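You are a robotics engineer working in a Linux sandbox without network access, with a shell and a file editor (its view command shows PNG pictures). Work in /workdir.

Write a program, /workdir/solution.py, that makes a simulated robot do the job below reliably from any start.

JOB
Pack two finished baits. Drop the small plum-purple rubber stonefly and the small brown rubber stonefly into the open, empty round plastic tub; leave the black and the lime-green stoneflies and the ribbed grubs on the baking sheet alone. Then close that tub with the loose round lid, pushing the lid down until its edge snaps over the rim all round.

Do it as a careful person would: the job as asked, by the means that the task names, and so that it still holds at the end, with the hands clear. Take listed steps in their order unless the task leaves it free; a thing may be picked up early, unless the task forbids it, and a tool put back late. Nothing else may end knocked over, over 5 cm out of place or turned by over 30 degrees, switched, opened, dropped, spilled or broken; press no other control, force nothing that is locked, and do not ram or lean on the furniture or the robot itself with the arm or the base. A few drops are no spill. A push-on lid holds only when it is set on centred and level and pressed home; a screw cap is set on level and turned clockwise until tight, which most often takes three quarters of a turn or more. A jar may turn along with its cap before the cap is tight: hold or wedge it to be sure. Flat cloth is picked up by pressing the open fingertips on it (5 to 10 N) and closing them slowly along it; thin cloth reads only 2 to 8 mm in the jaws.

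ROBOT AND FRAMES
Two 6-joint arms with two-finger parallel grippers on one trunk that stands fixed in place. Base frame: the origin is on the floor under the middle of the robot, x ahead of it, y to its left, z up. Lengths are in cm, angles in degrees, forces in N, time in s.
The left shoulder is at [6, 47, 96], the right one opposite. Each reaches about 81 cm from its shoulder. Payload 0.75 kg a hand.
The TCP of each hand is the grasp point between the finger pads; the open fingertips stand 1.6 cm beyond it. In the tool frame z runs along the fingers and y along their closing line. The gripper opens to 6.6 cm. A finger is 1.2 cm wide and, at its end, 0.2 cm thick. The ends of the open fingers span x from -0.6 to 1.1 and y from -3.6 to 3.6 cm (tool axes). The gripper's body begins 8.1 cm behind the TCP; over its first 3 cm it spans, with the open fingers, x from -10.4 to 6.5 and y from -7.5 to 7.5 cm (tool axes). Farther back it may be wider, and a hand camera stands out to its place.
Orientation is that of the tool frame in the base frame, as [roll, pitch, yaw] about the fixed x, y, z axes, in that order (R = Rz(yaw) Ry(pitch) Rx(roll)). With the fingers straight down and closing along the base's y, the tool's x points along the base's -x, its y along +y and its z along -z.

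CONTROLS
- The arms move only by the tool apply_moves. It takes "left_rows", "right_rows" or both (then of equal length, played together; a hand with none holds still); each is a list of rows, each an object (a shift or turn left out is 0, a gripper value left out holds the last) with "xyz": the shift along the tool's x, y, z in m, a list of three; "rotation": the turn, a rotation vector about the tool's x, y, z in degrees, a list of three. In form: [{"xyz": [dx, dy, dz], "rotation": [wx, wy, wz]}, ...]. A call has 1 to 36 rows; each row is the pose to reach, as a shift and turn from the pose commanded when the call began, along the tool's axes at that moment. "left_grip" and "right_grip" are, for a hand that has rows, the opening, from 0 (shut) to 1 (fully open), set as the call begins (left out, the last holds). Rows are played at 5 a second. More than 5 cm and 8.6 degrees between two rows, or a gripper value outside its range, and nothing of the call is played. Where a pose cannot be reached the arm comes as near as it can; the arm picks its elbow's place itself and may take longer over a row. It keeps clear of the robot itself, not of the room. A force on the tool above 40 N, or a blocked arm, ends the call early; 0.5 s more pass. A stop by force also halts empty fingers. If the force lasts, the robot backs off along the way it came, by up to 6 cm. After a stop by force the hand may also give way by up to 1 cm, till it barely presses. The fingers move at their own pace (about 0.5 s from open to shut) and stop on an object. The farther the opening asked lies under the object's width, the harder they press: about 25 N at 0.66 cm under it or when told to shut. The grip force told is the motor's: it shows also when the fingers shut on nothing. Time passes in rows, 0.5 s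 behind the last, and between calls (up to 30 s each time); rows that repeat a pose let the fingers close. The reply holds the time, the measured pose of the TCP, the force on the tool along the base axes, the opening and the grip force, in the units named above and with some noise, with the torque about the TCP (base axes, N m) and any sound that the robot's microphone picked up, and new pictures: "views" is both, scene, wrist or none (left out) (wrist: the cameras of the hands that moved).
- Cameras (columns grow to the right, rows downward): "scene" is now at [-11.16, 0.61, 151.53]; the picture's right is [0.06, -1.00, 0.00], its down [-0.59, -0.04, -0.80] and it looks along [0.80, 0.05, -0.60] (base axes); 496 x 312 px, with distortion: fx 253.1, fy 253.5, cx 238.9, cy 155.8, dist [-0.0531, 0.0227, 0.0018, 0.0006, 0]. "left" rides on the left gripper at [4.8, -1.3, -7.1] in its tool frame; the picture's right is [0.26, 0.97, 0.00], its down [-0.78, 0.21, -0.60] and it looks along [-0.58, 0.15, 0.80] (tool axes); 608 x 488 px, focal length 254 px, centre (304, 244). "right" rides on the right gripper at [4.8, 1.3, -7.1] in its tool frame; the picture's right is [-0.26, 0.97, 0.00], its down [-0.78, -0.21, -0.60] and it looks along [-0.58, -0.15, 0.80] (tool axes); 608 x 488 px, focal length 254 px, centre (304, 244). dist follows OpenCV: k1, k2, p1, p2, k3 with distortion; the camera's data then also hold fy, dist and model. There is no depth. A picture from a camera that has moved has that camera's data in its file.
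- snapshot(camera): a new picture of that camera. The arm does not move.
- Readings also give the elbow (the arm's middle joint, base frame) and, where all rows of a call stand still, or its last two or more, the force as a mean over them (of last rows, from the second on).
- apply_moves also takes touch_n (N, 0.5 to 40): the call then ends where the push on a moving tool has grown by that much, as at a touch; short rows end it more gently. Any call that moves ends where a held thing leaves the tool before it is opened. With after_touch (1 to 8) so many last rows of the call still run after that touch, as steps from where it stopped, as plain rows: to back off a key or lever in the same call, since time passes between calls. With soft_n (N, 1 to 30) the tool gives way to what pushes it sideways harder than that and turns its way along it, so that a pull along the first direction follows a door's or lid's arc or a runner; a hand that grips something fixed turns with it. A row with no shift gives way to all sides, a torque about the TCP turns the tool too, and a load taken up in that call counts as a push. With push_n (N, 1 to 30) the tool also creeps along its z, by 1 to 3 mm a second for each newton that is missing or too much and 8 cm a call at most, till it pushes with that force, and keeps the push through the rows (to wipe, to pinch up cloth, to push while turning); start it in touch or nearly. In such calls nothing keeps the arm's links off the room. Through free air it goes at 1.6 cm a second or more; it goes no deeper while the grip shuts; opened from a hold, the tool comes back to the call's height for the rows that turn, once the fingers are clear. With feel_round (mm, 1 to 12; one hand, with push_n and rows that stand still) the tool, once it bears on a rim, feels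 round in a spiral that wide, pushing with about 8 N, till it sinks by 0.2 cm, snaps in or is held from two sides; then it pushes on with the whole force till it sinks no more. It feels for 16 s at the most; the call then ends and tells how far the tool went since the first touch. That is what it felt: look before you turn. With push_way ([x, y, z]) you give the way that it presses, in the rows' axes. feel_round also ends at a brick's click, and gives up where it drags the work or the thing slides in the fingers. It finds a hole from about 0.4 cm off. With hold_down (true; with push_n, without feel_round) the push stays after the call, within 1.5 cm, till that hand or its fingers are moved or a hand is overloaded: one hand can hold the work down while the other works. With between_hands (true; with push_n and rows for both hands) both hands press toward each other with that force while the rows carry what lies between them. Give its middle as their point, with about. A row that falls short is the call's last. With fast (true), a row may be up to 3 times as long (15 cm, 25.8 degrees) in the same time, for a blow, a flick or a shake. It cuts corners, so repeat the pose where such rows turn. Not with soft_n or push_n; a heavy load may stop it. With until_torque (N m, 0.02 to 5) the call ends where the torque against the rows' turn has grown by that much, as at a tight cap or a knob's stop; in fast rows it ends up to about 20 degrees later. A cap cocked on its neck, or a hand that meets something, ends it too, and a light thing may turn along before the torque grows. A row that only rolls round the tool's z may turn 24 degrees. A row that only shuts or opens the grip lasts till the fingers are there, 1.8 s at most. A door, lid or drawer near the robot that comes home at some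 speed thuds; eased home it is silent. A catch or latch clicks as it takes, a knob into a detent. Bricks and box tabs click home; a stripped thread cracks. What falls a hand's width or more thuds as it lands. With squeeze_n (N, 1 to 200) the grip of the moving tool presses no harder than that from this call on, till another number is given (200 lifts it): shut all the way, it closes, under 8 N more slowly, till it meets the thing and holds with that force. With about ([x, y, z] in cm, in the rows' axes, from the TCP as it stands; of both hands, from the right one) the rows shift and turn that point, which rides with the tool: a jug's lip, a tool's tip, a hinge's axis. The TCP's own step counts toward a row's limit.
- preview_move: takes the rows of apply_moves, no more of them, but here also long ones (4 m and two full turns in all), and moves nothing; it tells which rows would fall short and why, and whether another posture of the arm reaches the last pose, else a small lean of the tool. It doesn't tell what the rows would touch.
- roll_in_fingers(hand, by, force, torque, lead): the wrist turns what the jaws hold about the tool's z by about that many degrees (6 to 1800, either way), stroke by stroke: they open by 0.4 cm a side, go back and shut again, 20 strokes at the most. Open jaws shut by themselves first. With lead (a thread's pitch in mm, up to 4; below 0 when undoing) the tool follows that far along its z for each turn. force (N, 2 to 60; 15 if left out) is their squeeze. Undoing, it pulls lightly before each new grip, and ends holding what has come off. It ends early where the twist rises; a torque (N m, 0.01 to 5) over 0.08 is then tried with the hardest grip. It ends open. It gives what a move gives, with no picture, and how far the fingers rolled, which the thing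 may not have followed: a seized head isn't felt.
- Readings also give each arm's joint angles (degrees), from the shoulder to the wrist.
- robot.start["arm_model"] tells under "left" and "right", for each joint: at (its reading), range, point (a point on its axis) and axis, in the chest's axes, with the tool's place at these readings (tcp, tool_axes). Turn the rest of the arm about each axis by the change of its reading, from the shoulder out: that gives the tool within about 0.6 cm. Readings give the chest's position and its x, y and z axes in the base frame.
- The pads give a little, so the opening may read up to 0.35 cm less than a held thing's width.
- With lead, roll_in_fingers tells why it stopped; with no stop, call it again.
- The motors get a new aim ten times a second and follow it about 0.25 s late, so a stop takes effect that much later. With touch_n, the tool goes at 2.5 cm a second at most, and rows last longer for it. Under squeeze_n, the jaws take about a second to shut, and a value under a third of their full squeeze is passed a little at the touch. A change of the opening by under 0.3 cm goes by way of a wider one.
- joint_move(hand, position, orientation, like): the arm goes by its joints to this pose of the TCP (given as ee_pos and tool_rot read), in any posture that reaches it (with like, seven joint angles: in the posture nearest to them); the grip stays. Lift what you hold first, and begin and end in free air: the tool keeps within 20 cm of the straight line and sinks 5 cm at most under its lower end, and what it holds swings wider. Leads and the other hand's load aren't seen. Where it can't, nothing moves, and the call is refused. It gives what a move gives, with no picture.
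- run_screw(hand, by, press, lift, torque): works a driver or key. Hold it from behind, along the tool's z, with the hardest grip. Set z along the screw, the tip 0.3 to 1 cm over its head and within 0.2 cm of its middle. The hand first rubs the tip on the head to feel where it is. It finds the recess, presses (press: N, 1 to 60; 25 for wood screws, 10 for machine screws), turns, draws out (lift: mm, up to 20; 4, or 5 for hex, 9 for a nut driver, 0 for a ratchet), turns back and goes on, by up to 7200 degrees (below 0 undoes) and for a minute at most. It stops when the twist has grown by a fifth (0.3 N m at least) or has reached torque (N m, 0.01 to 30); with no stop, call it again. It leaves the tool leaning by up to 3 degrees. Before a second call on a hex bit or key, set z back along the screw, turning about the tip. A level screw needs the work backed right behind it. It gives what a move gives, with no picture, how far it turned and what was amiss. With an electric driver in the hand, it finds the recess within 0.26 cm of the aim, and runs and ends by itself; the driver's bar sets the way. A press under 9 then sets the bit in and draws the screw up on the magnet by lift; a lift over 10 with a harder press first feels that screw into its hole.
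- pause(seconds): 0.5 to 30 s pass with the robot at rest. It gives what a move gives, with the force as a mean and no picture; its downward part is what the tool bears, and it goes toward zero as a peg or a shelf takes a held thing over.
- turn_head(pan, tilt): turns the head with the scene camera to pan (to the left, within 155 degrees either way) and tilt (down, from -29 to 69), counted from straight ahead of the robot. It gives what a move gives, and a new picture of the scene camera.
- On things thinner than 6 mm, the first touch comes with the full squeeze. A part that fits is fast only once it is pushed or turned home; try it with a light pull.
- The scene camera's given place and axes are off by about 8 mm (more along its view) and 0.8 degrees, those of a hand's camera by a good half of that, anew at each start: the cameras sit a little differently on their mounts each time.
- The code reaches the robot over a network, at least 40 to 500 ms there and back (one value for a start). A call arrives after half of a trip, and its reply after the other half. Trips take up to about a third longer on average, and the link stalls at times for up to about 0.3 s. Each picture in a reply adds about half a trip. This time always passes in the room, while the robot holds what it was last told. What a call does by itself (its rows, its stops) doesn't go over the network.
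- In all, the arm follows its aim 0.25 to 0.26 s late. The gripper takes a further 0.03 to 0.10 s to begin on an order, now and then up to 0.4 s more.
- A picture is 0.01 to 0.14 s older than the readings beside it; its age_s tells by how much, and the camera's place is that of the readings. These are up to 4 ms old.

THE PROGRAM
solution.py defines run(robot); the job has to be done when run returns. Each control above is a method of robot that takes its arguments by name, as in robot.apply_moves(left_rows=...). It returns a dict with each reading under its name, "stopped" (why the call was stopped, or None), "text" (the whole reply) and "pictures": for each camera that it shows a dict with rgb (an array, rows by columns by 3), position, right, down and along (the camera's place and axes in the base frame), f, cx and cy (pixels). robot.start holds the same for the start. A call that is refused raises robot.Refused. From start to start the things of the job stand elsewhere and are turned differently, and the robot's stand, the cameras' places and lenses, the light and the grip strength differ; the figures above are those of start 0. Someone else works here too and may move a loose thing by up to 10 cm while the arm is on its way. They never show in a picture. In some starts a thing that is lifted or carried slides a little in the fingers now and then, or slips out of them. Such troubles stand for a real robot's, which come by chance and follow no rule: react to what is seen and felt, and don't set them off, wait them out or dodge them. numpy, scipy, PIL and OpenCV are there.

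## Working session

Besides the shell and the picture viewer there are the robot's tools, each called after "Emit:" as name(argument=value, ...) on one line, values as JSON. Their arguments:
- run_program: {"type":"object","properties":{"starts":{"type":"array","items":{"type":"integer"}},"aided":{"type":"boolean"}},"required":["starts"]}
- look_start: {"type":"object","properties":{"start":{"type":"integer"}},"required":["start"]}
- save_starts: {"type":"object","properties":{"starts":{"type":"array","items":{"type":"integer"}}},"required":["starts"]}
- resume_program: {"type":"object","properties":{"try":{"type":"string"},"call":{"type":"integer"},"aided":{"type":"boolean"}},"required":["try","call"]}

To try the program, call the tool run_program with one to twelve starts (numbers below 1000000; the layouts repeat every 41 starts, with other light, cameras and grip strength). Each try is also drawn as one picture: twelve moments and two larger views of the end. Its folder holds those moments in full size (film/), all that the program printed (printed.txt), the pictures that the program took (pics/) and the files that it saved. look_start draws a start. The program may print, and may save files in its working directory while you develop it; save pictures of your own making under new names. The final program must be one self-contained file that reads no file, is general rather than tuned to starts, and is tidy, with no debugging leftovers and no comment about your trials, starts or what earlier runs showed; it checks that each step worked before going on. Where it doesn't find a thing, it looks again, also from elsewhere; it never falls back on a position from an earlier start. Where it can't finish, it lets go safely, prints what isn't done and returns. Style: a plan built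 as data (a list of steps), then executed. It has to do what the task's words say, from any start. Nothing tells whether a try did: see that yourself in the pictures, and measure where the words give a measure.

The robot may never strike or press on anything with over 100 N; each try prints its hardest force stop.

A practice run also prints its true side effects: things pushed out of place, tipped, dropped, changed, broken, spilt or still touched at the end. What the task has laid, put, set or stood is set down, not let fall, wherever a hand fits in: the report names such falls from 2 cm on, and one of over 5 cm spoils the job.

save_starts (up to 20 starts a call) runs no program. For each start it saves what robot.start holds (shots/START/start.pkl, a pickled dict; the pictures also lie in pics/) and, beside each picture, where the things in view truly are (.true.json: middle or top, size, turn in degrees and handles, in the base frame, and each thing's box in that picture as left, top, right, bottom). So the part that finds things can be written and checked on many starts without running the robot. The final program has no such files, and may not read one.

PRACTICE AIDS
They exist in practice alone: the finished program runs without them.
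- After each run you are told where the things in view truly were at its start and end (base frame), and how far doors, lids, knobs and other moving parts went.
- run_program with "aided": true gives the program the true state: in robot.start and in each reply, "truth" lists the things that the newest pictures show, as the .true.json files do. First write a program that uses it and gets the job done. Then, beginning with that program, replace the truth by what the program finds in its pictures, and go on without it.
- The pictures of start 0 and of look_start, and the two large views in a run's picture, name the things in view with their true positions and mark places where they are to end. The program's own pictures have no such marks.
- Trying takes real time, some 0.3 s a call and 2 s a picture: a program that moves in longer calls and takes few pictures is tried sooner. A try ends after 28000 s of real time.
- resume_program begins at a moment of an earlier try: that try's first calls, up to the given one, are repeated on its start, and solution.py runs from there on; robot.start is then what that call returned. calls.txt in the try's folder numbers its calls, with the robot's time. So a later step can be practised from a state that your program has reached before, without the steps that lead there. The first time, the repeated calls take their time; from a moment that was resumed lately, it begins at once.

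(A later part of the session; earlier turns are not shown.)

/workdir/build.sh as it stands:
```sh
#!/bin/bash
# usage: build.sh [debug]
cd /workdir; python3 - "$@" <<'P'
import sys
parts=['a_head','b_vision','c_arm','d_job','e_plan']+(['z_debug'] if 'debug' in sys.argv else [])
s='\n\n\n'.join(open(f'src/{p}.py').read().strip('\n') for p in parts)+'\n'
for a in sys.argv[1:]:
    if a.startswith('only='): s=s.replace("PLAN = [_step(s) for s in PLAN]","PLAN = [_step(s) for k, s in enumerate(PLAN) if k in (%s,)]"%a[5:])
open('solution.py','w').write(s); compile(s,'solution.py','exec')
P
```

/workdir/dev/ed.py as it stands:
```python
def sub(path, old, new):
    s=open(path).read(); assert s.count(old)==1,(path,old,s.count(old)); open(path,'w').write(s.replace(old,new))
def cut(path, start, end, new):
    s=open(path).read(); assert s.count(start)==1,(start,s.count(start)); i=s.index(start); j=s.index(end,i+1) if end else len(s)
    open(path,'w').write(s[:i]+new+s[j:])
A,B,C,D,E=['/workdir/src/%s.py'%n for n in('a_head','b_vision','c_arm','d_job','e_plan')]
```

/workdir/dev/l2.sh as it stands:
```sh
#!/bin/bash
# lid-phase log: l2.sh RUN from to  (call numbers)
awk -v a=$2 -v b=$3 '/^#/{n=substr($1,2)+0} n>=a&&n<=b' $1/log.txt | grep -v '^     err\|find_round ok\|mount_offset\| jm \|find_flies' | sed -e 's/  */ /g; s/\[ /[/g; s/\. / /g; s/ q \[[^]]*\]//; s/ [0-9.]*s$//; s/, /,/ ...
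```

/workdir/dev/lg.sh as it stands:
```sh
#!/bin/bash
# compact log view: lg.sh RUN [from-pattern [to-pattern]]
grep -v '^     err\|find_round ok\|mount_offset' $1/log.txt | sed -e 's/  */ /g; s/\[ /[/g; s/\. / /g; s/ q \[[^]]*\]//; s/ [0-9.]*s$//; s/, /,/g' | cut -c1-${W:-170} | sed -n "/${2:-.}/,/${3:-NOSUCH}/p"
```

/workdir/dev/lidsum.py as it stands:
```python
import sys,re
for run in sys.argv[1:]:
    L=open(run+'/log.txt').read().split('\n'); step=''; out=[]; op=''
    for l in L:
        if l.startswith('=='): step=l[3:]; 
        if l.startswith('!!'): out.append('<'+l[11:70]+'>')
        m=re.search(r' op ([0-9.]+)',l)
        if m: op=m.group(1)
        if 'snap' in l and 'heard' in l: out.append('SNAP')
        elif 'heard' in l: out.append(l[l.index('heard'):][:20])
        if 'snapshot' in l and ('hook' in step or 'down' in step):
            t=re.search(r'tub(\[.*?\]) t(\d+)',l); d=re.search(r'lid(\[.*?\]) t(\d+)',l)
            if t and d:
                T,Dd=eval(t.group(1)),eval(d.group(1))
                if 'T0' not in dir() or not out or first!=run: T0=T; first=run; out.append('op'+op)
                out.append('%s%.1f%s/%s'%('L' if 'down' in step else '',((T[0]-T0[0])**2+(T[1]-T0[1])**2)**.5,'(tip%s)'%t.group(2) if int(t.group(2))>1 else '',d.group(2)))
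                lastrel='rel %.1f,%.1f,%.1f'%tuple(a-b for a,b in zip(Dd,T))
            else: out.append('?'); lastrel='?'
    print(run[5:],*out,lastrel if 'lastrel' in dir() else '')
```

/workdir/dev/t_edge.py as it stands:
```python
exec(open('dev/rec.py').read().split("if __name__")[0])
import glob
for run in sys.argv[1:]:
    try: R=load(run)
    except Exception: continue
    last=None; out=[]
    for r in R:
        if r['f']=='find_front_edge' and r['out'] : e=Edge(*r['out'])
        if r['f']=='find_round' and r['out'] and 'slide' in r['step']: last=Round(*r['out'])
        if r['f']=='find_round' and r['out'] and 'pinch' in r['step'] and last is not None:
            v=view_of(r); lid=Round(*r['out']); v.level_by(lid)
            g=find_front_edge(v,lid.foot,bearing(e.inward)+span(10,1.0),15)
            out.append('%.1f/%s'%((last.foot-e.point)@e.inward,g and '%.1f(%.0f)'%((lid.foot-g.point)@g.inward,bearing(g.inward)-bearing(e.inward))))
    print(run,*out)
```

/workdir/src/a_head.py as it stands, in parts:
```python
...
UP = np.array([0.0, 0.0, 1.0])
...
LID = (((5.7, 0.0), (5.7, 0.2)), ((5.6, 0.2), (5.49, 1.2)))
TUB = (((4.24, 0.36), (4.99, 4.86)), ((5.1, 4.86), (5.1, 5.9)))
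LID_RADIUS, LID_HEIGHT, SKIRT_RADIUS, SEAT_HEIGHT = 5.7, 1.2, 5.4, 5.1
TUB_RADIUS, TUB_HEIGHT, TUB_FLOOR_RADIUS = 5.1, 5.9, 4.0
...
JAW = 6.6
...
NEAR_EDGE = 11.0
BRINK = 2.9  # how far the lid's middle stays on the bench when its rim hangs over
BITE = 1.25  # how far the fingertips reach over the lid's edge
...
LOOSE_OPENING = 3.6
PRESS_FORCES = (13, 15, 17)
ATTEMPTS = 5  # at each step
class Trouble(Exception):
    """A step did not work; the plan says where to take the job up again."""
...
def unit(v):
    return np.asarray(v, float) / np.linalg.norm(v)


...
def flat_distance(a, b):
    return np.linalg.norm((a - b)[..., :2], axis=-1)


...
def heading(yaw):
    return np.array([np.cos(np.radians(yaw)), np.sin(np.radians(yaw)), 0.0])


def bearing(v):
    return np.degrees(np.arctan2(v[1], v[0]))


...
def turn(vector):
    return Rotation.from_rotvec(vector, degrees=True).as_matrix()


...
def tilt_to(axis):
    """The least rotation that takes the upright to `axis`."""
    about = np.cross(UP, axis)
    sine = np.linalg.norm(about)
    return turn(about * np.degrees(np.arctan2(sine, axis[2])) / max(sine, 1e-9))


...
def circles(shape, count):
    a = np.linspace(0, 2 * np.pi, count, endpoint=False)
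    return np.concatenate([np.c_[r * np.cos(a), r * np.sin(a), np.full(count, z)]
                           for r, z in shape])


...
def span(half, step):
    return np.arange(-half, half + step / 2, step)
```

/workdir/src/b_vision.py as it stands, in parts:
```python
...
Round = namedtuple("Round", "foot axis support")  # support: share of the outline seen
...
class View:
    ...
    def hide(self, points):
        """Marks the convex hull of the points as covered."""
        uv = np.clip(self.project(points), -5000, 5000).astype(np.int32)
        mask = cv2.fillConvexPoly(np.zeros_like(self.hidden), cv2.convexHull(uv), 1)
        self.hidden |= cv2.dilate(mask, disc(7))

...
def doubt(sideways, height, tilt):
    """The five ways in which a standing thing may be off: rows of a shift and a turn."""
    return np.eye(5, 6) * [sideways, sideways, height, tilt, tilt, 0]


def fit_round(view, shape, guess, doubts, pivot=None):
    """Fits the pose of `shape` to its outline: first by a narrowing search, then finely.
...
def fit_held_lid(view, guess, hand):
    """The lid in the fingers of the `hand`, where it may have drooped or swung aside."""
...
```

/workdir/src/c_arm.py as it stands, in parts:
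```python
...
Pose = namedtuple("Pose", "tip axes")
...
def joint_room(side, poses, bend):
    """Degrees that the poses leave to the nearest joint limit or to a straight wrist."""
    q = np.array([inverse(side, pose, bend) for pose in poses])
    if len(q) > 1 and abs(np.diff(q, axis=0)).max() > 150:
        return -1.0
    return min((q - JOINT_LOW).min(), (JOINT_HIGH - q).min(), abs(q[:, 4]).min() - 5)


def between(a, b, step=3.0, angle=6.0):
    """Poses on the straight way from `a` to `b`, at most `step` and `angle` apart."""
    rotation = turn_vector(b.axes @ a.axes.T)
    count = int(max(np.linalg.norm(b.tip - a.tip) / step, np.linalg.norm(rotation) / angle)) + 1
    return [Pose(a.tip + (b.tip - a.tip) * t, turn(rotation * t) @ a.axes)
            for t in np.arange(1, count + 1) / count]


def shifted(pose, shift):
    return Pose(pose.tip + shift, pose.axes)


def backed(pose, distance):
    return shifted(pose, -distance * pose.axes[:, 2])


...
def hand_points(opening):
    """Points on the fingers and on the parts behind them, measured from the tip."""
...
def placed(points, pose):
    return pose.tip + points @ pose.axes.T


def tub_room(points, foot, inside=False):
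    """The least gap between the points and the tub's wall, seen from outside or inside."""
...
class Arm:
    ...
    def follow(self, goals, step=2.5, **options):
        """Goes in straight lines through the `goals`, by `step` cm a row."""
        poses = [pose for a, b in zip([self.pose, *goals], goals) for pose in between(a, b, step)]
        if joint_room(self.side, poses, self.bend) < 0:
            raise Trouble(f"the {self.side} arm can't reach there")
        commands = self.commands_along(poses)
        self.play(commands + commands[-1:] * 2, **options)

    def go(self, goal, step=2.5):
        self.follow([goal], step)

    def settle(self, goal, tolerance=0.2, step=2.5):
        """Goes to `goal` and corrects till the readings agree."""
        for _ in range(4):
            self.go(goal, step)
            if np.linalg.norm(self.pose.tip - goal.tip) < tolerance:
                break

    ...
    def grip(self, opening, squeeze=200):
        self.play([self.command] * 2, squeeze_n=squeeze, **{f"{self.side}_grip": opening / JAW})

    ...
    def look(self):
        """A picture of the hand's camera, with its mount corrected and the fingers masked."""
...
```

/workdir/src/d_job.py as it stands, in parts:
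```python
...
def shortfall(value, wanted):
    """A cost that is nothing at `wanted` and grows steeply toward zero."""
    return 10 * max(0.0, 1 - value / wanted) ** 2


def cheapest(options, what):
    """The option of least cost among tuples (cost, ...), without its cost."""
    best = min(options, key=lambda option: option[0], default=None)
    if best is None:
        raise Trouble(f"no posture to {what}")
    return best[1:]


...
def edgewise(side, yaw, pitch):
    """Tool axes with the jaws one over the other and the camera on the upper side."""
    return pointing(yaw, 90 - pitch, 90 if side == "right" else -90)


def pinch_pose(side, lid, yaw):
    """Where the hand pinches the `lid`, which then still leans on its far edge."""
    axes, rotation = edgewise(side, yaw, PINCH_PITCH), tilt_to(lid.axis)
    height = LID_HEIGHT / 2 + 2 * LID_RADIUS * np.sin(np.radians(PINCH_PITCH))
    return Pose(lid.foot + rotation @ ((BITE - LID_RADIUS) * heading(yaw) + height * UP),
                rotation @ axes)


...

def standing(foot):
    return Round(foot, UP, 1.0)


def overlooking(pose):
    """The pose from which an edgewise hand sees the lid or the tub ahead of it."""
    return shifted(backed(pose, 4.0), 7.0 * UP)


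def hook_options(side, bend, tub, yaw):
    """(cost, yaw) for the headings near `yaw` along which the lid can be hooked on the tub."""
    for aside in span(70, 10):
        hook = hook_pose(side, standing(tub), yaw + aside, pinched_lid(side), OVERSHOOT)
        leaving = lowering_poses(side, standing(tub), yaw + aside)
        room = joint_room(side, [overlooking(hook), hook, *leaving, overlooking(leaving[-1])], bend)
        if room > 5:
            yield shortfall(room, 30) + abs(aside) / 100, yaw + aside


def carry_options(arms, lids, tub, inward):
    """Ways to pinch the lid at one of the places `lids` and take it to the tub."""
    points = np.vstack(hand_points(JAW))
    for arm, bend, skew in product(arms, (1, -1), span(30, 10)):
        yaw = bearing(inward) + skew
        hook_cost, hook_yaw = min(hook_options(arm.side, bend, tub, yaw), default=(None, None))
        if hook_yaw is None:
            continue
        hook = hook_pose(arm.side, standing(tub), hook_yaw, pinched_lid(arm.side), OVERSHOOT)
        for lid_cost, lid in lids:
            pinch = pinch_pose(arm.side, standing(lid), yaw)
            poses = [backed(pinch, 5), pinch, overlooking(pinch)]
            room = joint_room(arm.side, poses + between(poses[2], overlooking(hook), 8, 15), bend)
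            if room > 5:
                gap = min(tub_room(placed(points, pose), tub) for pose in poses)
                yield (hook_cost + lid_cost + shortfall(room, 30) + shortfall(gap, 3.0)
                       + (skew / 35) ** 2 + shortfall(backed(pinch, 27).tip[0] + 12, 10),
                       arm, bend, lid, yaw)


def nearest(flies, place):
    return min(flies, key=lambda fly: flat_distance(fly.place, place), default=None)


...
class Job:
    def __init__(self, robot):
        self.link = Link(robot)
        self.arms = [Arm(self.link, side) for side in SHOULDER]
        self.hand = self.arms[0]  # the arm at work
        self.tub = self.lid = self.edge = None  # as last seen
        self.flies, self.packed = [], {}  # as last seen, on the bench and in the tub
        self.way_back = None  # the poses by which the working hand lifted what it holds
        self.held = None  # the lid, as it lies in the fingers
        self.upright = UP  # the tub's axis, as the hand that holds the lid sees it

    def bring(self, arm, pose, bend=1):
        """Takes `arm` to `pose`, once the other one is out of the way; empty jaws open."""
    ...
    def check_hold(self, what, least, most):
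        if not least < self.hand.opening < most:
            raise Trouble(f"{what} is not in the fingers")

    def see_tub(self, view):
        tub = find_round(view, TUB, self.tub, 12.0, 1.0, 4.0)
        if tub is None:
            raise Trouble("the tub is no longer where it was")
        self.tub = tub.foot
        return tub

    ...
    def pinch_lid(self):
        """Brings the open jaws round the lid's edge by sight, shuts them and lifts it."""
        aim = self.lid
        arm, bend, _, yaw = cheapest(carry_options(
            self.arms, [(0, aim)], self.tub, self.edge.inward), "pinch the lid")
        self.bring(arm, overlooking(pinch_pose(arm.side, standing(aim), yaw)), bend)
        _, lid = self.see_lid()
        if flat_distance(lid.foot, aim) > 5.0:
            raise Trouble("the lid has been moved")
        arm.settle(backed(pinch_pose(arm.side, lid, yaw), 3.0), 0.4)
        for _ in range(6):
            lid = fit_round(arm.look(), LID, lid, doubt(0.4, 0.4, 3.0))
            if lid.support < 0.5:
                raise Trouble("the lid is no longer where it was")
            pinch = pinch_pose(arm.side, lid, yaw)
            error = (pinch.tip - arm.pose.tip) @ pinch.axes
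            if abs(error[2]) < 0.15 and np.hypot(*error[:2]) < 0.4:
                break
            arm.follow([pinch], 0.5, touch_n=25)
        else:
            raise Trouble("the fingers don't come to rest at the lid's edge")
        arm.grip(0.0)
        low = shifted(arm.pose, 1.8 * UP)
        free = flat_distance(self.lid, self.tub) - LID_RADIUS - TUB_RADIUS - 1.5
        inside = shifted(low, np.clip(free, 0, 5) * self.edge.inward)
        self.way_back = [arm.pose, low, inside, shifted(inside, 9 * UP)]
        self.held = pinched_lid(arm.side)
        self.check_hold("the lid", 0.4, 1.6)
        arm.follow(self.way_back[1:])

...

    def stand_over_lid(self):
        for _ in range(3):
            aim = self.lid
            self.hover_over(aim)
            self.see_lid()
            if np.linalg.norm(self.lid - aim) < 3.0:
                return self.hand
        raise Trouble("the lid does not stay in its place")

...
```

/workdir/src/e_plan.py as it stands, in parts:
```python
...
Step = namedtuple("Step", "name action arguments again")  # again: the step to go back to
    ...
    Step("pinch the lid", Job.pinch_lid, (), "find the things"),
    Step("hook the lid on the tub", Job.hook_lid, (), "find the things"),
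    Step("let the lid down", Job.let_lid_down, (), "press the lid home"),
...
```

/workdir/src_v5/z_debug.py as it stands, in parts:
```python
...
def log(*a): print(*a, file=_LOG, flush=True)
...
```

Emit:
run_program(starts=[0,7,8,3,43,11], aided=true)

```text
start 0: the program ran to its end; ended at 140 s after 75 calls; force stops 0; side effects: none; picture: runs/040_start0/film.png
truly, at the start (base frame, cm): plum stonefly middle [54.7, 14.6, 94.3], turned 140.0 degrees; bait tub middle [46.1, 1.4, 97.0], turned 109.0 degrees; brown stonefly middle [36.6, 15.2, 94.3], turned 14.0 degrees
truly, at the end (base frame, cm): plum stonefly middle [54.7, 14.6, 94.3], turned 140.0 degrees; bait tub middle [45.7, 0.9, 97.0], turned 107.0 degrees; brown stonefly middle [36.6, 15.2, 94.3], turned 14.0 degrees
truly, parts that move: hook drawer slides from 0 (shut) to 300 (open) mm: 0 at the start, 0 to 0 on the way, 0 at the end; tool drawer slides from 0 (shut) to 300 (open) mm: 0 at the start, 0 to 0 on the way, 0 at the end
done

start 7: the program ran to its end; ended at 179 s after 86 calls; force stops 0; side effects: none; picture: runs/040_start7/film.png
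truly, at the start (base frame, cm): plum stonefly middle [44.5, 4.1, 94.3], turned -81.0 degrees; bait tub middle [45.3, -7.5, 97.0], turned -44.0 degrees; brown stonefly middle [49.1, 8.0, 94.3], turned 47.0 degrees; tub lid middle [52.0, -25.0, 94.6], turned -90.0 degrees; hook drawer middle [53.6, -9.6, 83.5], slid to 0.0 (shut 0.0, open 30.0)
truly, at the end (base frame, cm): plum stonefly middle [44.5, 4.1, 94.3], turned -81.0 degrees; bait tub middle [44.6, -7.7, 97.0], turned -44.0 degrees; brown stonefly middle [49.1, 8.0, 94.3], turned 47.0 degrees; tool drawer middle [53.6, -52.4, 83.5], slid to 0.0 (shut 0.0, open 30.0)
truly, parts that move: hook drawer slides from 0 (shut) to 300 (open) mm: 0 at the start, 0 to 0 on the way, 0 at the end; tool drawer slides from 0 (shut) to 300 (open) mm: 0 at the start, 0 to 0 on the way, 0 at the end
done

start 8: the program ran to its end; ended at 133 s after 73 calls; force stops 1, the hardest at 40 N; side effects: tub/cap is still touched; picture: runs/040_start8/film.png
truly, at the start (base frame, cm): plum stonefly middle [52.8, 20.7, 94.3], turned 42.0 degrees; bait tub middle [50.9, 1.5, 97.0], turned -153.0 degrees; brown stonefly middle [39.9, 12.0, 94.3], turned -160.0 degrees; tool drawer middle [53.6, -42.4, 83.5], slid to 0.0 (shut 0.0, open 30.0); tub lid middle [52.0, -15.0, 94.6], turned -90.0 degrees
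truly, at the end (base frame, cm): plum stonefly middle [52.8, 20.7, 94.3], turned 42.0 degrees; bait tub middle [50.9, 1.5, 97.0], turned -153.0 degrees; tub lid middle [16.7, -6.8, 104.4], turned -118.0 degrees; tool drawer middle [53.6, -42.4, 83.5], slid to 0.0 (shut 0.0, open 30.0)
truly, parts that move: tool drawer slides from 0 (shut) to 300 (open) mm: 0 at the start, 0 to 0 on the way, 0 at the end; hook drawer slides from 0 (shut) to 300 (open) mm: 0 at the start, 0 to 0 on the way, 0 at the end
hook the lid on the tub: the lid is not in the fingers
let go: the left arm was stopped: stopped in row 22 (left hand): the force on the tool passed its limit at 40 N (the readings are from after the stop); the commanded pose is now the measured one
find the things: joint_move was refused: it found no way there; nothing moved
find the things: joint_move was refused: it found no way there; nothing moved
find the things: joint_move was refused: it found no way there; nothing moved
find the things: joint_move was refused: it found no way there; nothing moved
find the things: joint_move was refused: it found no way there; nothing moved
clear the hand: joint_move was refused: it found no way there; nothing moved
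not done: find the things, slide the lid near the edge, slide the lid over the edge, pinch the lid, hook the lid on the tub, let the lid down, press the lid home

start 3: the program ran to its end; ended at 465 s after 235 calls; force stops 0; side effects: none; picture: runs/040_start3/film.png
truly, at the start (base frame, cm): plum stonefly middle [48.1, 26.9, 94.3], turned -166.0 degrees; bait tub middle [39.8, 8.6, 97.0], turned 74.0 degrees; brown stonefly middle [28.1, 22.2, 94.3], turned 136.0 degrees; jug cap middle [61.9, 17.0, 101.2], turned -90.0 degrees; tool drawer middle [43.6, -32.4, 83.5], slid to 0.0 (shut 0.0, open 30.0); tub lid middle [42.0, -5.0, 94.6], turned -90.0 degrees; tub lid middle [62.9, 14.7, 99.9], turned -90.0 degrees; hook drawer middle [43.6, 10.4, 83.5], slid to 0.0 (shut 0.0, open 30.0); plastisol puck middle [62.9, 14.7, 96.7], turned -90.0 degrees; bait tub middle [62.9, 14.7, 97.4], turned -90.0 degrees; chartreuse bottle cap middle [56.0, -82.0, 108.0], turned -90.0 degrees
truly, at the end (base frame, cm): plum stonefly middle [48.1, 26.9, 94.3], turned -166.0 degrees; bait tub middle [37.8, 10.2, 97.0], turned 73.0 degrees; brown stonefly middle [28.1, 22.2, 94.3], turned 136.0 degrees; tool drawer middle [43.6, -32.4, 83.5], slid to 0.0 (shut 0.0, open 30.0); tub lid middle [38.0, 9.8, 100.0], turned -81.0 degrees; chartreuse bottle cap middle [56.0, -82.0, 108.0], turned -90.0 degrees
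truly, parts that move: tool drawer slides from 0 (shut) to 300 (open) mm: 0 at the start, 0 to 0 on the way, 0 at the end; hook drawer slides from 0 (shut) to 300 (open) mm: 0 at the start, 0 to 0 on the way, 0 at the end
press the lid home: the lid did not snap
press the lid home: the lid did not snap
press the lid home: the lid did not snap
press the lid home: the lid did not snap
press the lid home: the lid did not snap
not done: press the lid home

start 43: the program ran to its end; ended at 368 s after 194 calls; force stops 0; side effects: none; picture: runs/040_start43/film.png
truly, at the start (base frame, cm): plum stonefly middle [52.5, 27.0, 94.3], turned 27.0 degrees; bait tub middle [43.7, 7.9, 97.0], turned 99.0 degrees; brown stonefly middle [42.5, 29.9, 94.3], turned -133.0 degrees; tool drawer middle [48.6, -37.4, 83.5], slid to 0.0 (shut 0.0, open 30.0); jug cap middle [66.9, 12.0, 101.2], turned -90.0 degrees; hook drawer middle [48.6, 5.4, 83.5], slid to 0.0 (shut 0.0, open 30.0)
truly, at the end (base frame, cm): plum stonefly middle [52.5, 27.0, 94.3], turned 27.0 degrees; bait tub middle [43.0, 9.9, 97.0], turned 98.0 degrees; brown stonefly middle [42.5, 29.9, 94.3], turned -133.0 degrees; tool drawer middle [48.6, -37.4, 83.5], slid to 0.0 (shut 0.0, open 30.0); tub lid middle [43.0, 9.9, 99.6], turned -84.0 degrees
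truly, parts that move: tool drawer slides from 0 (shut) to 300 (open) mm: 0 at the start, 0 to 0 on the way, 0 at the end; hook drawer slides from 0 (shut) to 300 (open) mm: 0 at the start, 0 to 0 on the way, 0 at the end
press the lid home: the lid did not snap
press the lid home: the lid did not snap
press the lid home: the lid did not snap
done

start 11: the program ran to its end; ended at 145 s after 76 calls; force stops 0; side effects: none; picture: runs/040_start11/film.png
truly, at the start (base frame, cm): plum stonefly middle [48.7, 27.2, 94.3], turned 152.0 degrees; bait tub middle [37.2, 11.0, 97.0], turned 17.0 degrees; brown stonefly middle [28.8, 22.4, 94.3], turned -106.0 degrees; tool drawer middle [43.6, -32.4, 83.5], slid to 0.0 (shut 0.0, open 30.0); jug cap middle [61.9, 17.0, 101.2], turned -90.0 degrees; tub lid middle [62.9, 14.7, 99.9], turned -90.0 degrees; plastisol puck middle [62.9, 14.7, 96.7], turned -90.0 degrees; bait tub middle [62.9, 14.7, 97.4], turned -90.0 degrees; hook drawer middle [43.6, 10.4, 83.5], slid to 0.0 (shut 0.0, open 30.0); tub lid middle [42.0, -5.0, 94.6], turned -90.0 degrees; chartreuse bottle cap middle [56.0, -82.0, 108.0], turned -90.0 degrees
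truly, at the end (base frame, cm): plum stonefly middle [48.7, 27.2, 94.3], turned 152.0 degrees; bait tub middle [36.9, 11.2, 97.0], turned 15.0 degrees; brown stonefly middle [28.8, 22.4, 94.3], turned -106.0 degrees; tool drawer middle [43.6, -32.4, 83.5], slid to 0.0 (shut 0.0, open 30.0); tub lid middle [36.9, 11.3, 99.7], turned -92.0 degrees; chartreuse bottle cap middle [56.0, -82.0, 108.0], turned -90.0 degrees
truly, parts that move: tool drawer slides from 0 (shut) to 300 (open) mm: 0 at the start, 0 to 0 on the way, 0 at the end; hook drawer slides from 0 (shut) to 300 (open) mm: 0 at the start, 0 to 0 on the way, 0 at the end
done
```

```bash
cd /workdir; python3 dev/lidsum.py runs/040*; python3 dev/t_edge.py runs/040*
```

```text
040_start0 op1.01 0.0/21 0.0/22 0.0/22 0.0/21 0.4/22 L0.7/17 L0.7/10 L0.7/0 L0.7/0 L0.7/0 SNAP rel -0.1,0.3,2.6
040_start11 op1.0 0.0/22 0.0/22 0.0/22 0.0/21 0.4/22 L0.5/17 L0.5/5 L0.5/5 L0.5/5 L0.5/5 SNAP rel 0.3,-0.1,3.0
040_start3 op1.01 0.0/24 0.0/22 0.0/22 0.0/22 0.3/21 L0.7/20 L0.7/6 L0.7/6 L0.7/6 L0.7/6 <the lid did not snap> <the lid did not snap> <the lid did not snap> <the lid did not snap> <the lid did not snap> rel 0.2,-0.3,3.0
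040_start43 op0.92 0.0/25 0.0/19 0.0/23 0.0/22 0.0/22 0.4/22 L0.5/14 L0.5/7 L0.5/7 L0.5/7 L0.5/7 <the lid did not snap> <the lid did not snap> <the lid did not snap> SNAP rel 0.6,0.2,3.1
040_start7 op1.0 0.0/22 0.0/22 0.0/22 0.0/22 0.5/22 L0.8/16 L0.8/0 L0.8/0 L0.8/0 L0.8/0 SNAP rel 0.3,-0.1,2.7
040_start8 <the lid is not in the fingers> <joint_move was refused: it found no way there; nothing move> <joint_move was refused: it found no way there; nothing move> <joint_move was refused: it found no way there; nothing move> <joint_move was refused: it found no way there; nothing move> <joint_move was refused: it found no way there; nothing move> rel 0.3,-0.1,2.7
runs/040_start0 3.1/3.3(3)
runs/040_start11 3.2/3.4(3)
runs/040_start3 3.2/3.3(3)
runs/040_start43 3.4/3.4(2)
runs/040_start7 3.2/3.4(-3)
runs/040_start8 3.4/3.5(-5)
```

```bash
cd /workdir; F='s/pl\[[^]]*\] y[-0-9]*//; s/br\[[^]]*\] y[-0-9]*//'; dev/l2.sh runs/040_start8 36 60 | cut -c1-120; for s in 11 3 43; do dev/lg.sh runs/040_start$s '== hook' '== press' | sed -e "$F" | grep -v fit_round | tail -14 | head -9| cut -c1-120; done
```

```text
#36 S tub[50.9,1.5,97.0] t0  lid[39.4,-15.4,94.6] t0
 fit [39.12 -16.99 93.92] axis [1.2 1.7] sup 0.81
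#37 l6 tip [32.64 -13.56 95.84] op 6.6
#38 S tub[50.9,1.5,97.0] t0  lid[39.4,-15.4,94.6] t0
 fit [39.31 -16.71 93.83] axis [1.4 1.7] sup 0.98
#39 l9 tip [35.35 -14.68 95.47] op 6.6
#40 S tub[50.9,1.5,97.0] t0 lid[39.4,-15.4,94.6] t0
 fit [39.35 -16.57 93.91] axis [1.4 1.7] sup 0.98
#41 l2 left 0.0 tip [35.38 -14.71 95.42] op 1.03
#42 l11 tip [40.55 -14.31 106.29] op 0.21
== hook the lid on the tub
#43 l11 tip [44.87 2.13 111.85] op 0.21
!! TROUBLE the lid is not in the fingers
#45 l11 tip [40.4 -14.3 106.11] op 0.21
#46 l22 tip [32.49 -16.24 103.63] op 0.86 stopped in row 22 (left hand): the force on the tool passed its limit at 40 N 
== find the things
#47 l4 tip [33.07 -16.11 109.85] op 0.2
!! TROUBLE joint_move was refused: it found no way there; nothing moved
#48 l4 tip [29.66 -14.34 110.61] op 0.2
#50 l1 tip [29.62 -14.46 110.06] op 0.2
== find the things
#51 l1 tip [29.63 -14.47 110.1 ] op 0.2
!! TROUBLE joint_move was refused: it found no way there; nothing moved
#52 l4 tip [26.44 -13.03 108.79] op 0.2
#54 l2 tip [26.46 -13.41 108.96] op 0.2
== find the things
#55 l1 tip [26.46 -13.42 109.02] op 0.2
!! TROUBLE joint_move was refused: it found no way there; nothing moved
#56 l5 tip [23.17 -11.85 109.42] op 0.2
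#58 l2 tip [23.17 -12.06 109.43] op 0.2
== find the things
#59 l1 tip [23.17 -12.07 109.48] op 0.2
!! TROUBLE joint_move was refused: it found no way there; nothing moved
#60 l5 tip [19.81 -10.55 109.81] op 0.2
#52 snapshot left  tub[36.9,11.2,97.0] t0  lid[37.1,11.0,101.8] t22
== let the lid down
#53 t107 l r2 {'left_grip': 0.5454545454545455} tip [33.38 13.72 103.14] op 3.59
#54 t109 l r9 tip [33.44 13.6 101.78] op 3.59
#55 snapshot left  tub[36.8,11.3,97.0] t0  lid[37.2,11.2,100.9] t17
#56 t111 l r6 tip [32.49 13.9 101.57] op 3.59
#57 snapshot left  tub[36.8,11.3,97.0] t0  lid[37.1,11.2,100.0] t5
#58 t114 l r8 tip [30.68 14.72 101.35] op 3.59
#59 snapshot left  tub[36.8,11.3,97.0] t0  lid[37.1,11.2,100.0] t5
#53 snapshot left  tub[39.5,8.7,97.0] t0  lid[39.6,8.5,101.9] t21
== let the lid down
#54 t124 l r2 {'left_grip': 0.5454545454545455} tip [34.7 8.95 104.33] op 3.61
#55 t126 l r9 tip [34.83 9.17 102.86] op 3.61
#56 snapshot left  tub[39.1,8.8,97.0] t0  lid[39.2,8.6,101.2] t20
#57 t129 l r6 tip [33.89 9.24 102.53] op 3.61
#58 snapshot left  tub[39.1,8.8,97.0] t0  lid[39.3,8.5,100.0] t6
#59 t132 l r8 tip [31.96 9.8 102.38] op 3.61
#60 snapshot left  tub[39.1,8.8,97.0] t0  lid[39.3,8.5,100.0] t6
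#56 snapshot left  tub[43.3,8.0,97.0] t0  lid[43.4,7.7,102.1] t22
== let the lid down
#57 t124 l r2 {'left_grip': 0.5454545454545455} tip [40.52 10.87 103.2 ] op 3.6
#58 t127 l r10 tip [40.03 10.73 101.35] op 3.6
#59 snapshot left  tub[43.2,8.0,97.0] t0  lid[43.7,8.3,100.7] t14
#60 t130 l r6 tip [39.11 10.88 101.14] op 3.59
#61 snapshot left  tub[43.2,8.0,97.0] t0  lid[43.8,8.2,100.1] t7
#62 t133 l r9 tip [37.09 11.17 101.3 ] op 3.59
#63 snapshot left  tub[43.2,8.0,97.0] t0  lid[43.8,8.2,100.1] t7
```

```bash
cd /workdir; cp -r src src_v6; python3 - <<'P'
exec(open('dev/ed.py').read())
cut(A,'BRINK = 2.9 ','PRESS_FORCES','''BRINK = 2.3  # how far the lid's middle stays on the bench when its rim hangs over
DEEP_BITE = 1.9  # of the fingertips over the lid's edge: it can droop, but not swing out
SHALLOW_BITE = 0.6  # leaves the lower finger room to pass outside the tub's rim
PINCH_PITCH, SLIPPING_PITCH, LOOSE_OPENING = 5, 52, 3.6
# The lid's far skirt by the tub's rim: gap beyond it, height over it, the lid's tilt, cm a row.
RESTING = ((1.3, 1.5, 27, 2.5), (1.3, -0.7, 27, 0.7))
HOOKING = ((0.9, -0.55, 15, 0.5), (0.3, -0.55, 15, 0.3), (-0.3, -0.55, 15, 0.3))
''')
cut(D,'def pinch_pose','def standing','''def upper_side(side):
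    """The way to the upper jaw of an edgewise hand, in its tool axes."""
    return UP @ edgewise(side, 0, 0)


def dip(side, angle):
    """The turn, in tool axes, that lowers what lies ahead of an edgewise hand."""
    return turn(angle * np.cross(upper_side(side), UP))


def pinch_pose(side, lid, yaw):
    """Where the hand pinches the `lid`, which then still leans on its far edge."""
    axes, rotation = edgewise(side, yaw, PINCH_PITCH), tilt_to(lid.axis)
    height = LID_HEIGHT / 2 + 2 * LID_RADIUS * np.sin(np.radians(PINCH_PITCH))
    return Pose(lid.foot + rotation @ ((DEEP_BITE - LID_RADIUS) * heading(yaw) + height * UP),
                rotation @ axes)


def pinched_lid(side, bite, aside=0.0, droop=0.0):
    """A lid between the jaws, in tool axes from their tip."""
    foot = dip(side, droop) @ (LID_RADIUS * UP - LID_HEIGHT / 2 * upper_side(side))
    return Round(foot + [aside, 0, -bite], dip(side, droop) @ upper_side(side), 1.0)


def carried(lid, pose):
    return Round(placed(lid.foot, pose), pose.axes @ lid.axis, lid.support)


def in_hand(lid, pose):
    return Round((lid.foot - pose.tip) @ pose.axes, lid.axis @ pose.axes, lid.support)


def droop_of(held):
    """The angle by which a lid that is given in tool axes hangs down from the fingers."""
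    return np.degrees(np.arcsin(held.axis[2]))


def along_lid(held, distance):
    """The point of the lid's lower face that lies `distance` ahead of its middle."""
    return held.foot + distance * unit(UP - held.axis[2] * held.axis)


def hook_pose(side, tub, yaw, held, stage):
    """Where the hand holds the lid's far skirt by the tub's rim, at a `stage` of its way."""
    gap, height, tilt, _ = stage
    axes = edgewise(side, yaw, max(tilt - droop_of(held), PINCH_PITCH))
    tip = ((TUB_RADIUS + gap) * heading(yaw) + (TUB_HEIGHT + height) * UP
           - axes @ along_lid(held, SKIRT_RADIUS))
    return Pose(tub.foot + tilt_to(tub.axis) @ tip, tilt_to(tub.axis) @ axes)


def dipped(side, pose, bite, angle):
    """`pose`, turned about the place where the lid's edge lies on the opened lower finger."""
    axes, edge = pose.axes @ dip(side, angle), -bite * UP - LOOSE_OPENING / 2 * upper_side(side)
    return Pose(pose.tip + (pose.axes - axes) @ edge, axes)


''')
cut(D,'def overlooking','def nearest','''def overlooking(pose):
    """The pose from which an edgewise hand sees the lid or the tub ahead of it."""
    return shifted(backed(pose, 4.0), 7.0 * UP)


def hook_options(side, bend, tub, yaw):
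    """(cost, yaw, first pose) for the headings near `yaw` along which the lid can be put on."""
    held = pinched_lid(side, DEEP_BITE)
    for aside in span(70, 10):
        rest, hook = (hook_pose(side, standing(tub), yaw + aside, held, stage)
                      for stage in (RESTING[-1], HOOKING[-1]))
        steep = Pose(rest.tip, edgewise(side, yaw + aside, SLIPPING_PITCH + 5))
        room = joint_room(side, [overlooking(rest), rest, steep, hook, backed(hook, 6)], bend)
        if room > 5:
            yield shortfall(room, 30) + abs(aside) / 100, yaw + aside, overlooking(rest)


def carry_options(arms, lids, tub, inward):
    """Ways to pinch the lid at one of the places `lids` and take it to the tub."""
    points = np.vstack(hand_points(JAW))
    for arm, bend, skew in product(arms, (1, -1), span(30, 10)):
        yaw = bearing(inward) + skew
        hooks = sorted(hook_options(arm.side, bend, tub, yaw), key=lambda option: option[0])
        for (hook_cost, _, arrival), (lid_cost, lid) in product(hooks[:1], lids):
            pinch = pinch_pose(arm.side, standing(lid), yaw)
            poses = [backed(pinch, 5), pinch, overlooking(pinch)]
            room = joint_room(arm.side, poses + between(poses[2], arrival, 8, 15), bend)
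            if room > 5:
                gap = min(tub_room(placed(points, pose), tub) for pose in poses)
                yield (hook_cost + lid_cost + shortfall(room, 30) + shortfall(gap, 3.0)
                       + (skew / 35) ** 2 + shortfall(backed(pinch, 27).tip[0] + 12, 10),
                       arm, bend, lid, yaw)


''')
cut(D,'        arm.grip(0.0)\n        low =','    def stand_over_lid','''        self.grip_lid(lid)
        low = shifted(arm.pose, 1.8 * UP)
        free = flat_distance(self.lid, self.tub) - LID_RADIUS - TUB_RADIUS - 1.5
        inside = shifted(low, np.clip(free, 0, 5) * self.edge.inward)
        self.way_back = [arm.pose, low, inside, shifted(inside, 9 * UP)]
        arm.follow(self.way_back[1:])

    def grip_lid(self, lid):
        """Shuts the jaws on the edge of the `lid`, which they then hold as it was seen."""
        arm = self.hand
        held = in_hand(lid, arm.pose)
        self.held = pinched_lid(arm.side, -along_lid(held, -LID_RADIUS)[2], held.foot[0])
        arm.grip(0.0)
        self.check_hold("the lid", 0.4, 1.6)

    def see_held_lid(self):
        """Sees how the lid lies in the fingers; returns the picture with the lid masked."""
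        arm = self.hand
        self.check_hold("the lid", 0.4, 1.6)
        view, pose = arm.look(), arm.pose
        fingers, view.hidden = view.hidden, np.zeros_like(view.hidden)
        lid = fit_held_lid(view, carried(self.held, pose), pose)
        if lid.support < 0.65:
            bite = LID_RADIUS - np.linalg.norm(self.held.foot[1:])
            guesses = [pinched_lid(arm.side, bite, self.held.foot[0], droop) for droop in (0, 10, 20)]
            lid = max([lid] + [fit_held_lid(view, carried(guess, pose), pose) for guess in guesses],
                      key=lambda fit: fit.support)
        self.held = in_hand(lid, pose)
        if lid.support < 0.45:
            raise Trouble("the lid does not lie well in the fingers")
        view.hidden = fingers
        view.hide(lid.foot + circles(sum(LID, ()), 30) @ tilt_to(lid.axis).T)
        return view

    def steer_lid(self, stages):
        """Takes the lid's far skirt through the `stages`, looking at lid and tub before each."""
        arm = self.hand
        for stage in stages:
            tub = fit_round(self.see_held_lid(), TUB, Round(self.tub, self.upright, 1.0),
                            doubt(0.6, 0.6, 3.0))
            if tub.support < 0.25:
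                raise Trouble("the tub is no longer where it was")
            self.tub, self.upright = tub.foot, tub.axis
            arm.settle(hook_pose(arm.side, tub, self.yaw, self.held, stage), 0.25, stage[-1])

    def rest_lid_on_tub(self):
        """Carries the lid to the tub and lowers its far side onto the rim."""
        arm = self.hand
        for _ in range(3):
            aim = self.tub
            self.yaw, arrival = cheapest(hook_options(
                arm.side, arm.bend, aim, bearing(arm.pose.axes[:, 2])), "take the lid to the tub")
            arm.go(arrival)
            self.upright = self.see_tub(self.see_held_lid()).axis
            if np.linalg.norm(self.tub - aim) < 3.0:
                break
        self.steer_lid(RESTING)

    def see_loose_lid(self, lid):
        lid = fit_round(self.hand.look(), LID, lid, doubt(0.6, 0.6, 4.0))
        if lid.support < 0.45:
            raise Trouble("the lid is no longer where it was")
        return lid

    def shorten_grip(self):
        """Slips the lower finger nearly out, held steeply so that it doesn't drag the tub along."""
        arm = self.hand
        lid, pitch = carried(self.held, arm.pose), np.degrees(np.arcsin(-arm.pose.axes[:, 2] @ self.upright))
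        arm.grip(LOOSE_OPENING)
        arm.go(dipped(arm.side, arm.pose, DEEP_BITE, SLIPPING_PITCH - pitch), 0.5)
        lid = lid._replace(foot=lid.foot - 0.7 * UP)
        for _ in range(6):
            lid = self.see_loose_lid(lid)
            held = in_hand(lid, arm.pose)
            bite = -along_lid(held, -LID_RADIUS)[2]
            log("    BITE %.2f" % bite, along_lid(held, -LID_RADIUS), droop_of(held))
            if bite < SHALLOW_BITE + 0.15:
                break
            arm.go(backed(arm.pose, 0.8 * (bite - SHALLOW_BITE) + 0.05), 0.3)
        else:
            raise Trouble("the lid does not slip on the finger")
        arm.go(dipped(arm.side, arm.pose, bite, droop_of(held)), 0.5)
        self.grip_lid(self.see_loose_lid(lid))
        log("    HELD", self.held)

    def hook_lid(self):
        """Dips the lid's far skirt behind the tub's rim and draws it back against it."""
        self.steer_lid(HOOKING)

    def let_lid_down(self):
        """The lower finger, opening, lowers the lid's near edge onto the rim."""
        arm = self.hand
        pose, back = arm.pose, -heading(self.yaw)
        arm.look()
        arm.grip(3.0)
        self.way_back = None
        arm.grip(JAW)
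        arm.look()
        arm.go(shifted(pose, 0.2 * back - UP), 0.3)
        arm.look()
        arm.go(shifted(pose, 2.5 * back - 0.8 * UP), 0.5)
        arm.go(overlooking(backed(pose, 2.0)))
        self.lid = self.see_loose_lid(Round(self.tub + SEAT_HEIGHT * self.upright, self.upright, 1.0)).foot

''')
sub(D,'''        self.upright = UP  # the tub's axis, as the hand that holds the lid sees it
''','''        self.upright = UP  # the tub's axis, as the hand that holds the lid sees it
        self.yaw = 0.0  # along which the lid is put on
''')
sub(E,'''    Step("hook the lid on the tub"''','''    Step("rest the lid on the tub", Job.rest_lid_on_tub, (), "find the things"),
    Step("shorten the grip", Job.shorten_grip, (), "find the things"),
    Step("hook the lid on the tub"''')
sub('dev/lidsum.py',"('hook' in step or 'down' in step)","('hook' in step or 'down' in step or 'rest' in step or 'shorten' in step)")
sub('dev/lidsum.py',"'L' if 'down' in step else ''","'L' if 'down' in step else 'S' if 'shorten' in step else ''")
sub('dev/lidsum.py',"        if l.startswith('!!')","        if 'BITE' in l: out.append('b'+l.split()[1])\n        if l.startswith('!!')")
sub('dev/lidsum.py',"for run in sys.argv[1:]:","for run in sys.argv[1:]:\n    lastrel=''")
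P
./build.sh debug only=0,6,7,8,9,10,11,12,13
```

```text
(no output)
```

Emit:
run_program(starts=[7,8,3,43], aided=true)

```text
start 7: the program ran to its end; ended at 257 s after 101 calls; force stops 0; side effects: none; picture: runs/041_start7/film.png
truly, at the start (base frame, cm): plum stonefly middle [44.5, 4.1, 94.3], turned -81.0 degrees; bait tub middle [45.3, -7.5, 97.0], turned -44.0 degrees; brown stonefly middle [49.1, 8.0, 94.3], turned 47.0 degrees; tub lid middle [52.0, -25.0, 94.6], turned -90.0 degrees; hook drawer middle [53.6, -9.6, 83.5], slid to 0.0 (shut 0.0, open 30.0)
truly, at the end (base frame, cm): plum stonefly middle [44.5, 4.1, 94.3], turned -81.0 degrees; bait tub middle [45.3, -7.5, 97.0], turned -44.0 degrees; brown stonefly middle [49.1, 8.0, 94.3], turned 47.0 degrees; tool drawer middle [53.6, -52.4, 83.5], slid to 0.0 (shut 0.0, open 30.0)
truly, parts that move: hook drawer slides from 0 (shut) to 300 (open) mm: 0 at the start, 0 to 0 on the way, 0 at the end; tool drawer slides from 0 (shut) to 300 (open) mm: 0 at the start, 0 to 0 on the way, 0 at the end
shorten the grip: the lid is no longer where it was
slide the lid near the edge: the lid is no longer where it was
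slide the lid near the edge: the lid is no longer where it was
slide the lid near the edge: the lid is no longer where it was
slide the lid near the edge: the lid is no longer where it was
slide the lid near the edge: the lid is no longer where it was
not done: slide the lid near the edge, slide the lid over the edge, pinch the lid, rest the lid on the tub, shorten the grip, hook the lid on the tub, let the lid down, press the lid home

start 8: the program ran to its end; ended at 284 s after 109 calls; force stops 0; side effects: none; picture: runs/041_start8/film.png
truly, at the start (base frame, cm): plum stonefly middle [52.8, 20.7, 94.3], turned 42.0 degrees; bait tub middle [50.9, 1.5, 97.0], turned -153.0 degrees; brown stonefly middle [39.9, 12.0, 94.3], turned -160.0 degrees; tool drawer middle [53.6, -42.4, 83.5], slid to 0.0 (shut 0.0, open 30.0); tub lid middle [52.0, -15.0, 94.6], turned -90.0 degrees
truly, at the end (base frame, cm): bait tub middle [50.9, 1.5, 97.0], turned -153.0 degrees; tool drawer middle [53.6, -42.4, 83.5], slid to 0.0 (shut 0.0, open 30.0)
truly, parts that move: tool drawer slides from 0 (shut) to 300 (open) mm: 0 at the start, 0 to 0 on the way, 0 at the end; hook drawer slides from 0 (shut) to 300 (open) mm: 0 at the start, 0 to 0 on the way, 0 at the end
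shorten the grip: the lid is no longer where it was
slide the lid near the edge: the lid is no longer where it was
slide the lid near the edge: the lid is no longer where it was
slide the lid near the edge: the lid is no longer where it was
slide the lid near the edge: the lid is no longer where it was
slide the lid near the edge: the lid is no longer where it was
not done: slide the lid near the edge, slide the lid over the edge, pinch the lid, rest the lid on the tub, shorten the grip, hook the lid on the tub, let the lid down, press the lid home

start 3: the program ran to its end; ended at 280 s after 108 calls; force stops 0; side effects: none; picture: runs/041_start3/film.png
truly, at the start (base frame, cm): plum stonefly middle [48.1, 26.9, 94.3], turned -166.0 degrees; bait tub middle [39.8, 8.6, 97.0], turned 74.0 degrees; brown stonefly middle [28.1, 22.2, 94.3], turned 136.0 degrees; jug cap middle [61.9, 17.0, 101.2], turned -90.0 degrees; tool drawer middle [43.6, -32.4, 83.5], slid to 0.0 (shut 0.0, open 30.0); tub lid middle [42.0, -5.0, 94.6], turned -90.0 degrees; tub lid middle [62.9, 14.7, 99.9], turned -90.0 degrees; hook drawer middle [43.6, 10.4, 83.5], slid to 0.0 (shut 0.0, open 30.0); plastisol puck middle [62.9, 14.7, 96.7], turned -90.0 degrees; bait tub middle [62.9, 14.7, 97.4], turned -90.0 degrees; chartreuse bottle cap middle [56.0, -82.0, 108.0], turned -90.0 degrees
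truly, at the end (base frame, cm): bait tub middle [39.7, 8.6, 97.0], turned 74.0 degrees; brown stonefly middle [28.1, 22.2, 94.3], turned 136.0 degrees; tool drawer middle [43.6, -32.4, 83.5], slid to 0.0 (shut 0.0, open 30.0); chartreuse bottle cap middle [56.0, -82.0, 108.0], turned -90.0 degrees
truly, parts that move: tool drawer slides from 0 (shut) to 300 (open) mm: 0 at the start, 0 to 0 on the way, 0 at the end; hook drawer slides from 0 (shut) to 300 (open) mm: 0 at the start, 0 to 0 on the way, 0 at the end
shorten the grip: the lid is no longer where it was
slide the lid near the edge: the lid is no longer where it was
slide the lid near the edge: the lid is no longer where it was
slide the lid near the edge: the lid is no longer where it was
slide the lid near the edge: the lid is no longer where it was
slide the lid near the edge: the lid is no longer where it was
not done: slide the lid near the edge, slide the lid over the edge, pinch the lid, rest the lid on the tub, shorten the grip, hook the lid on the tub, let the lid down, press the lid home

start 43: the program ran to its end; ended at 261 s after 105 calls; force stops 0; side effects: none; picture: runs/041_start43/film.png
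truly, at the start (base frame, cm): plum stonefly middle [52.5, 27.0, 94.3], turned 27.0 degrees; bait tub middle [43.7, 7.9, 97.0], turned 99.0 degrees; brown stonefly middle [42.5, 29.9, 94.3], turned -133.0 degrees; tool drawer middle [48.6, -37.4, 83.5], slid to 0.0 (shut 0.0, open 30.0); jug cap middle [66.9, 12.0, 101.2], turned -90.0 degrees; hook drawer middle [48.6, 5.4, 83.5], slid to 0.0 (shut 0.0, open 30.0)
truly, at the end (base frame, cm): bait tub middle [43.7, 7.9, 97.0], turned 99.0 degrees; brown stonefly middle [42.5, 29.9, 94.3], turned -133.0 degrees; tool drawer middle [48.6, -37.4, 83.5], slid to 0.0 (shut 0.0, open 30.0)
truly, parts that move: tool drawer slides from 0 (shut) to 300 (open) mm: 0 at the start, 0 to 0 on the way, 0 at the end; hook drawer slides from 0 (shut) to 300 (open) mm: 0 at the start, 0 to 0 on the way, 0 at the end
shorten the grip: the lid is not in the fingers
slide the lid near the edge: the lid is no longer where it was
slide the lid near the edge: the lid is no longer where it was
slide the lid near the edge: the lid is no longer where it was
slide the lid near the edge: the lid is no longer where it was
slide the lid near the edge: the lid is no longer where it was
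not done: slide the lid near the edge, slide the lid over the edge, pinch the lid, rest the lid on the tub, shorten the grip, hook the lid on the tub, let the lid down, press the lid home
```

```bash
cd /workdir; python3 dev/lidsum.py runs/041*
```

```text
041_start3 op0.7 0.0/51 0.0/51 0.0/28 S0.1/36 <the lid is no longer where it was> <the lid is no longer where it was> <the lid is no longer where it was> <the lid is no longer where it was> <the lid is no longer where it was> <the lid is no longer where it was> rel 7.3,1.2,0.9
041_start43 op0.91 0.0/27 0.0/27 0.0/27 0.0/29 S0.0/23 b1.73 S0.0/24 b0.68 S0.0/11 <the lid is not in the fingers> <the lid is no longer where it was> <the lid is no longer where it was> <the lid is no longer where it was> <the lid is no longer where it was> <the lid is no longer where it was> rel 2.4,0.0,3.0
041_start7 op0.74 0.0/44 0.0/44 0.0/33 S0.0/28 b1.22 S0.0/15 <the lid is no longer where it was> <the lid is no longer where it was> <the lid is no longer where it was> <the lid is no longer where it was> <the lid is no longer where it was> <the lid is no longer where it was> rel 3.6,-0.6,2.9
041_start8 op0.71 0.0/39 0.0/39 0.0/27 S0.0/22 b1.49 S0.0/22 b0.42 S0.0/25 <the lid is no longer where it was> <the lid is no longer where it was> <the lid is no longer where it was> <the lid is no longer where it was> <the lid is no longer where it was> <the lid is no longer where it was> rel 2.8,-0.7,3.5
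```

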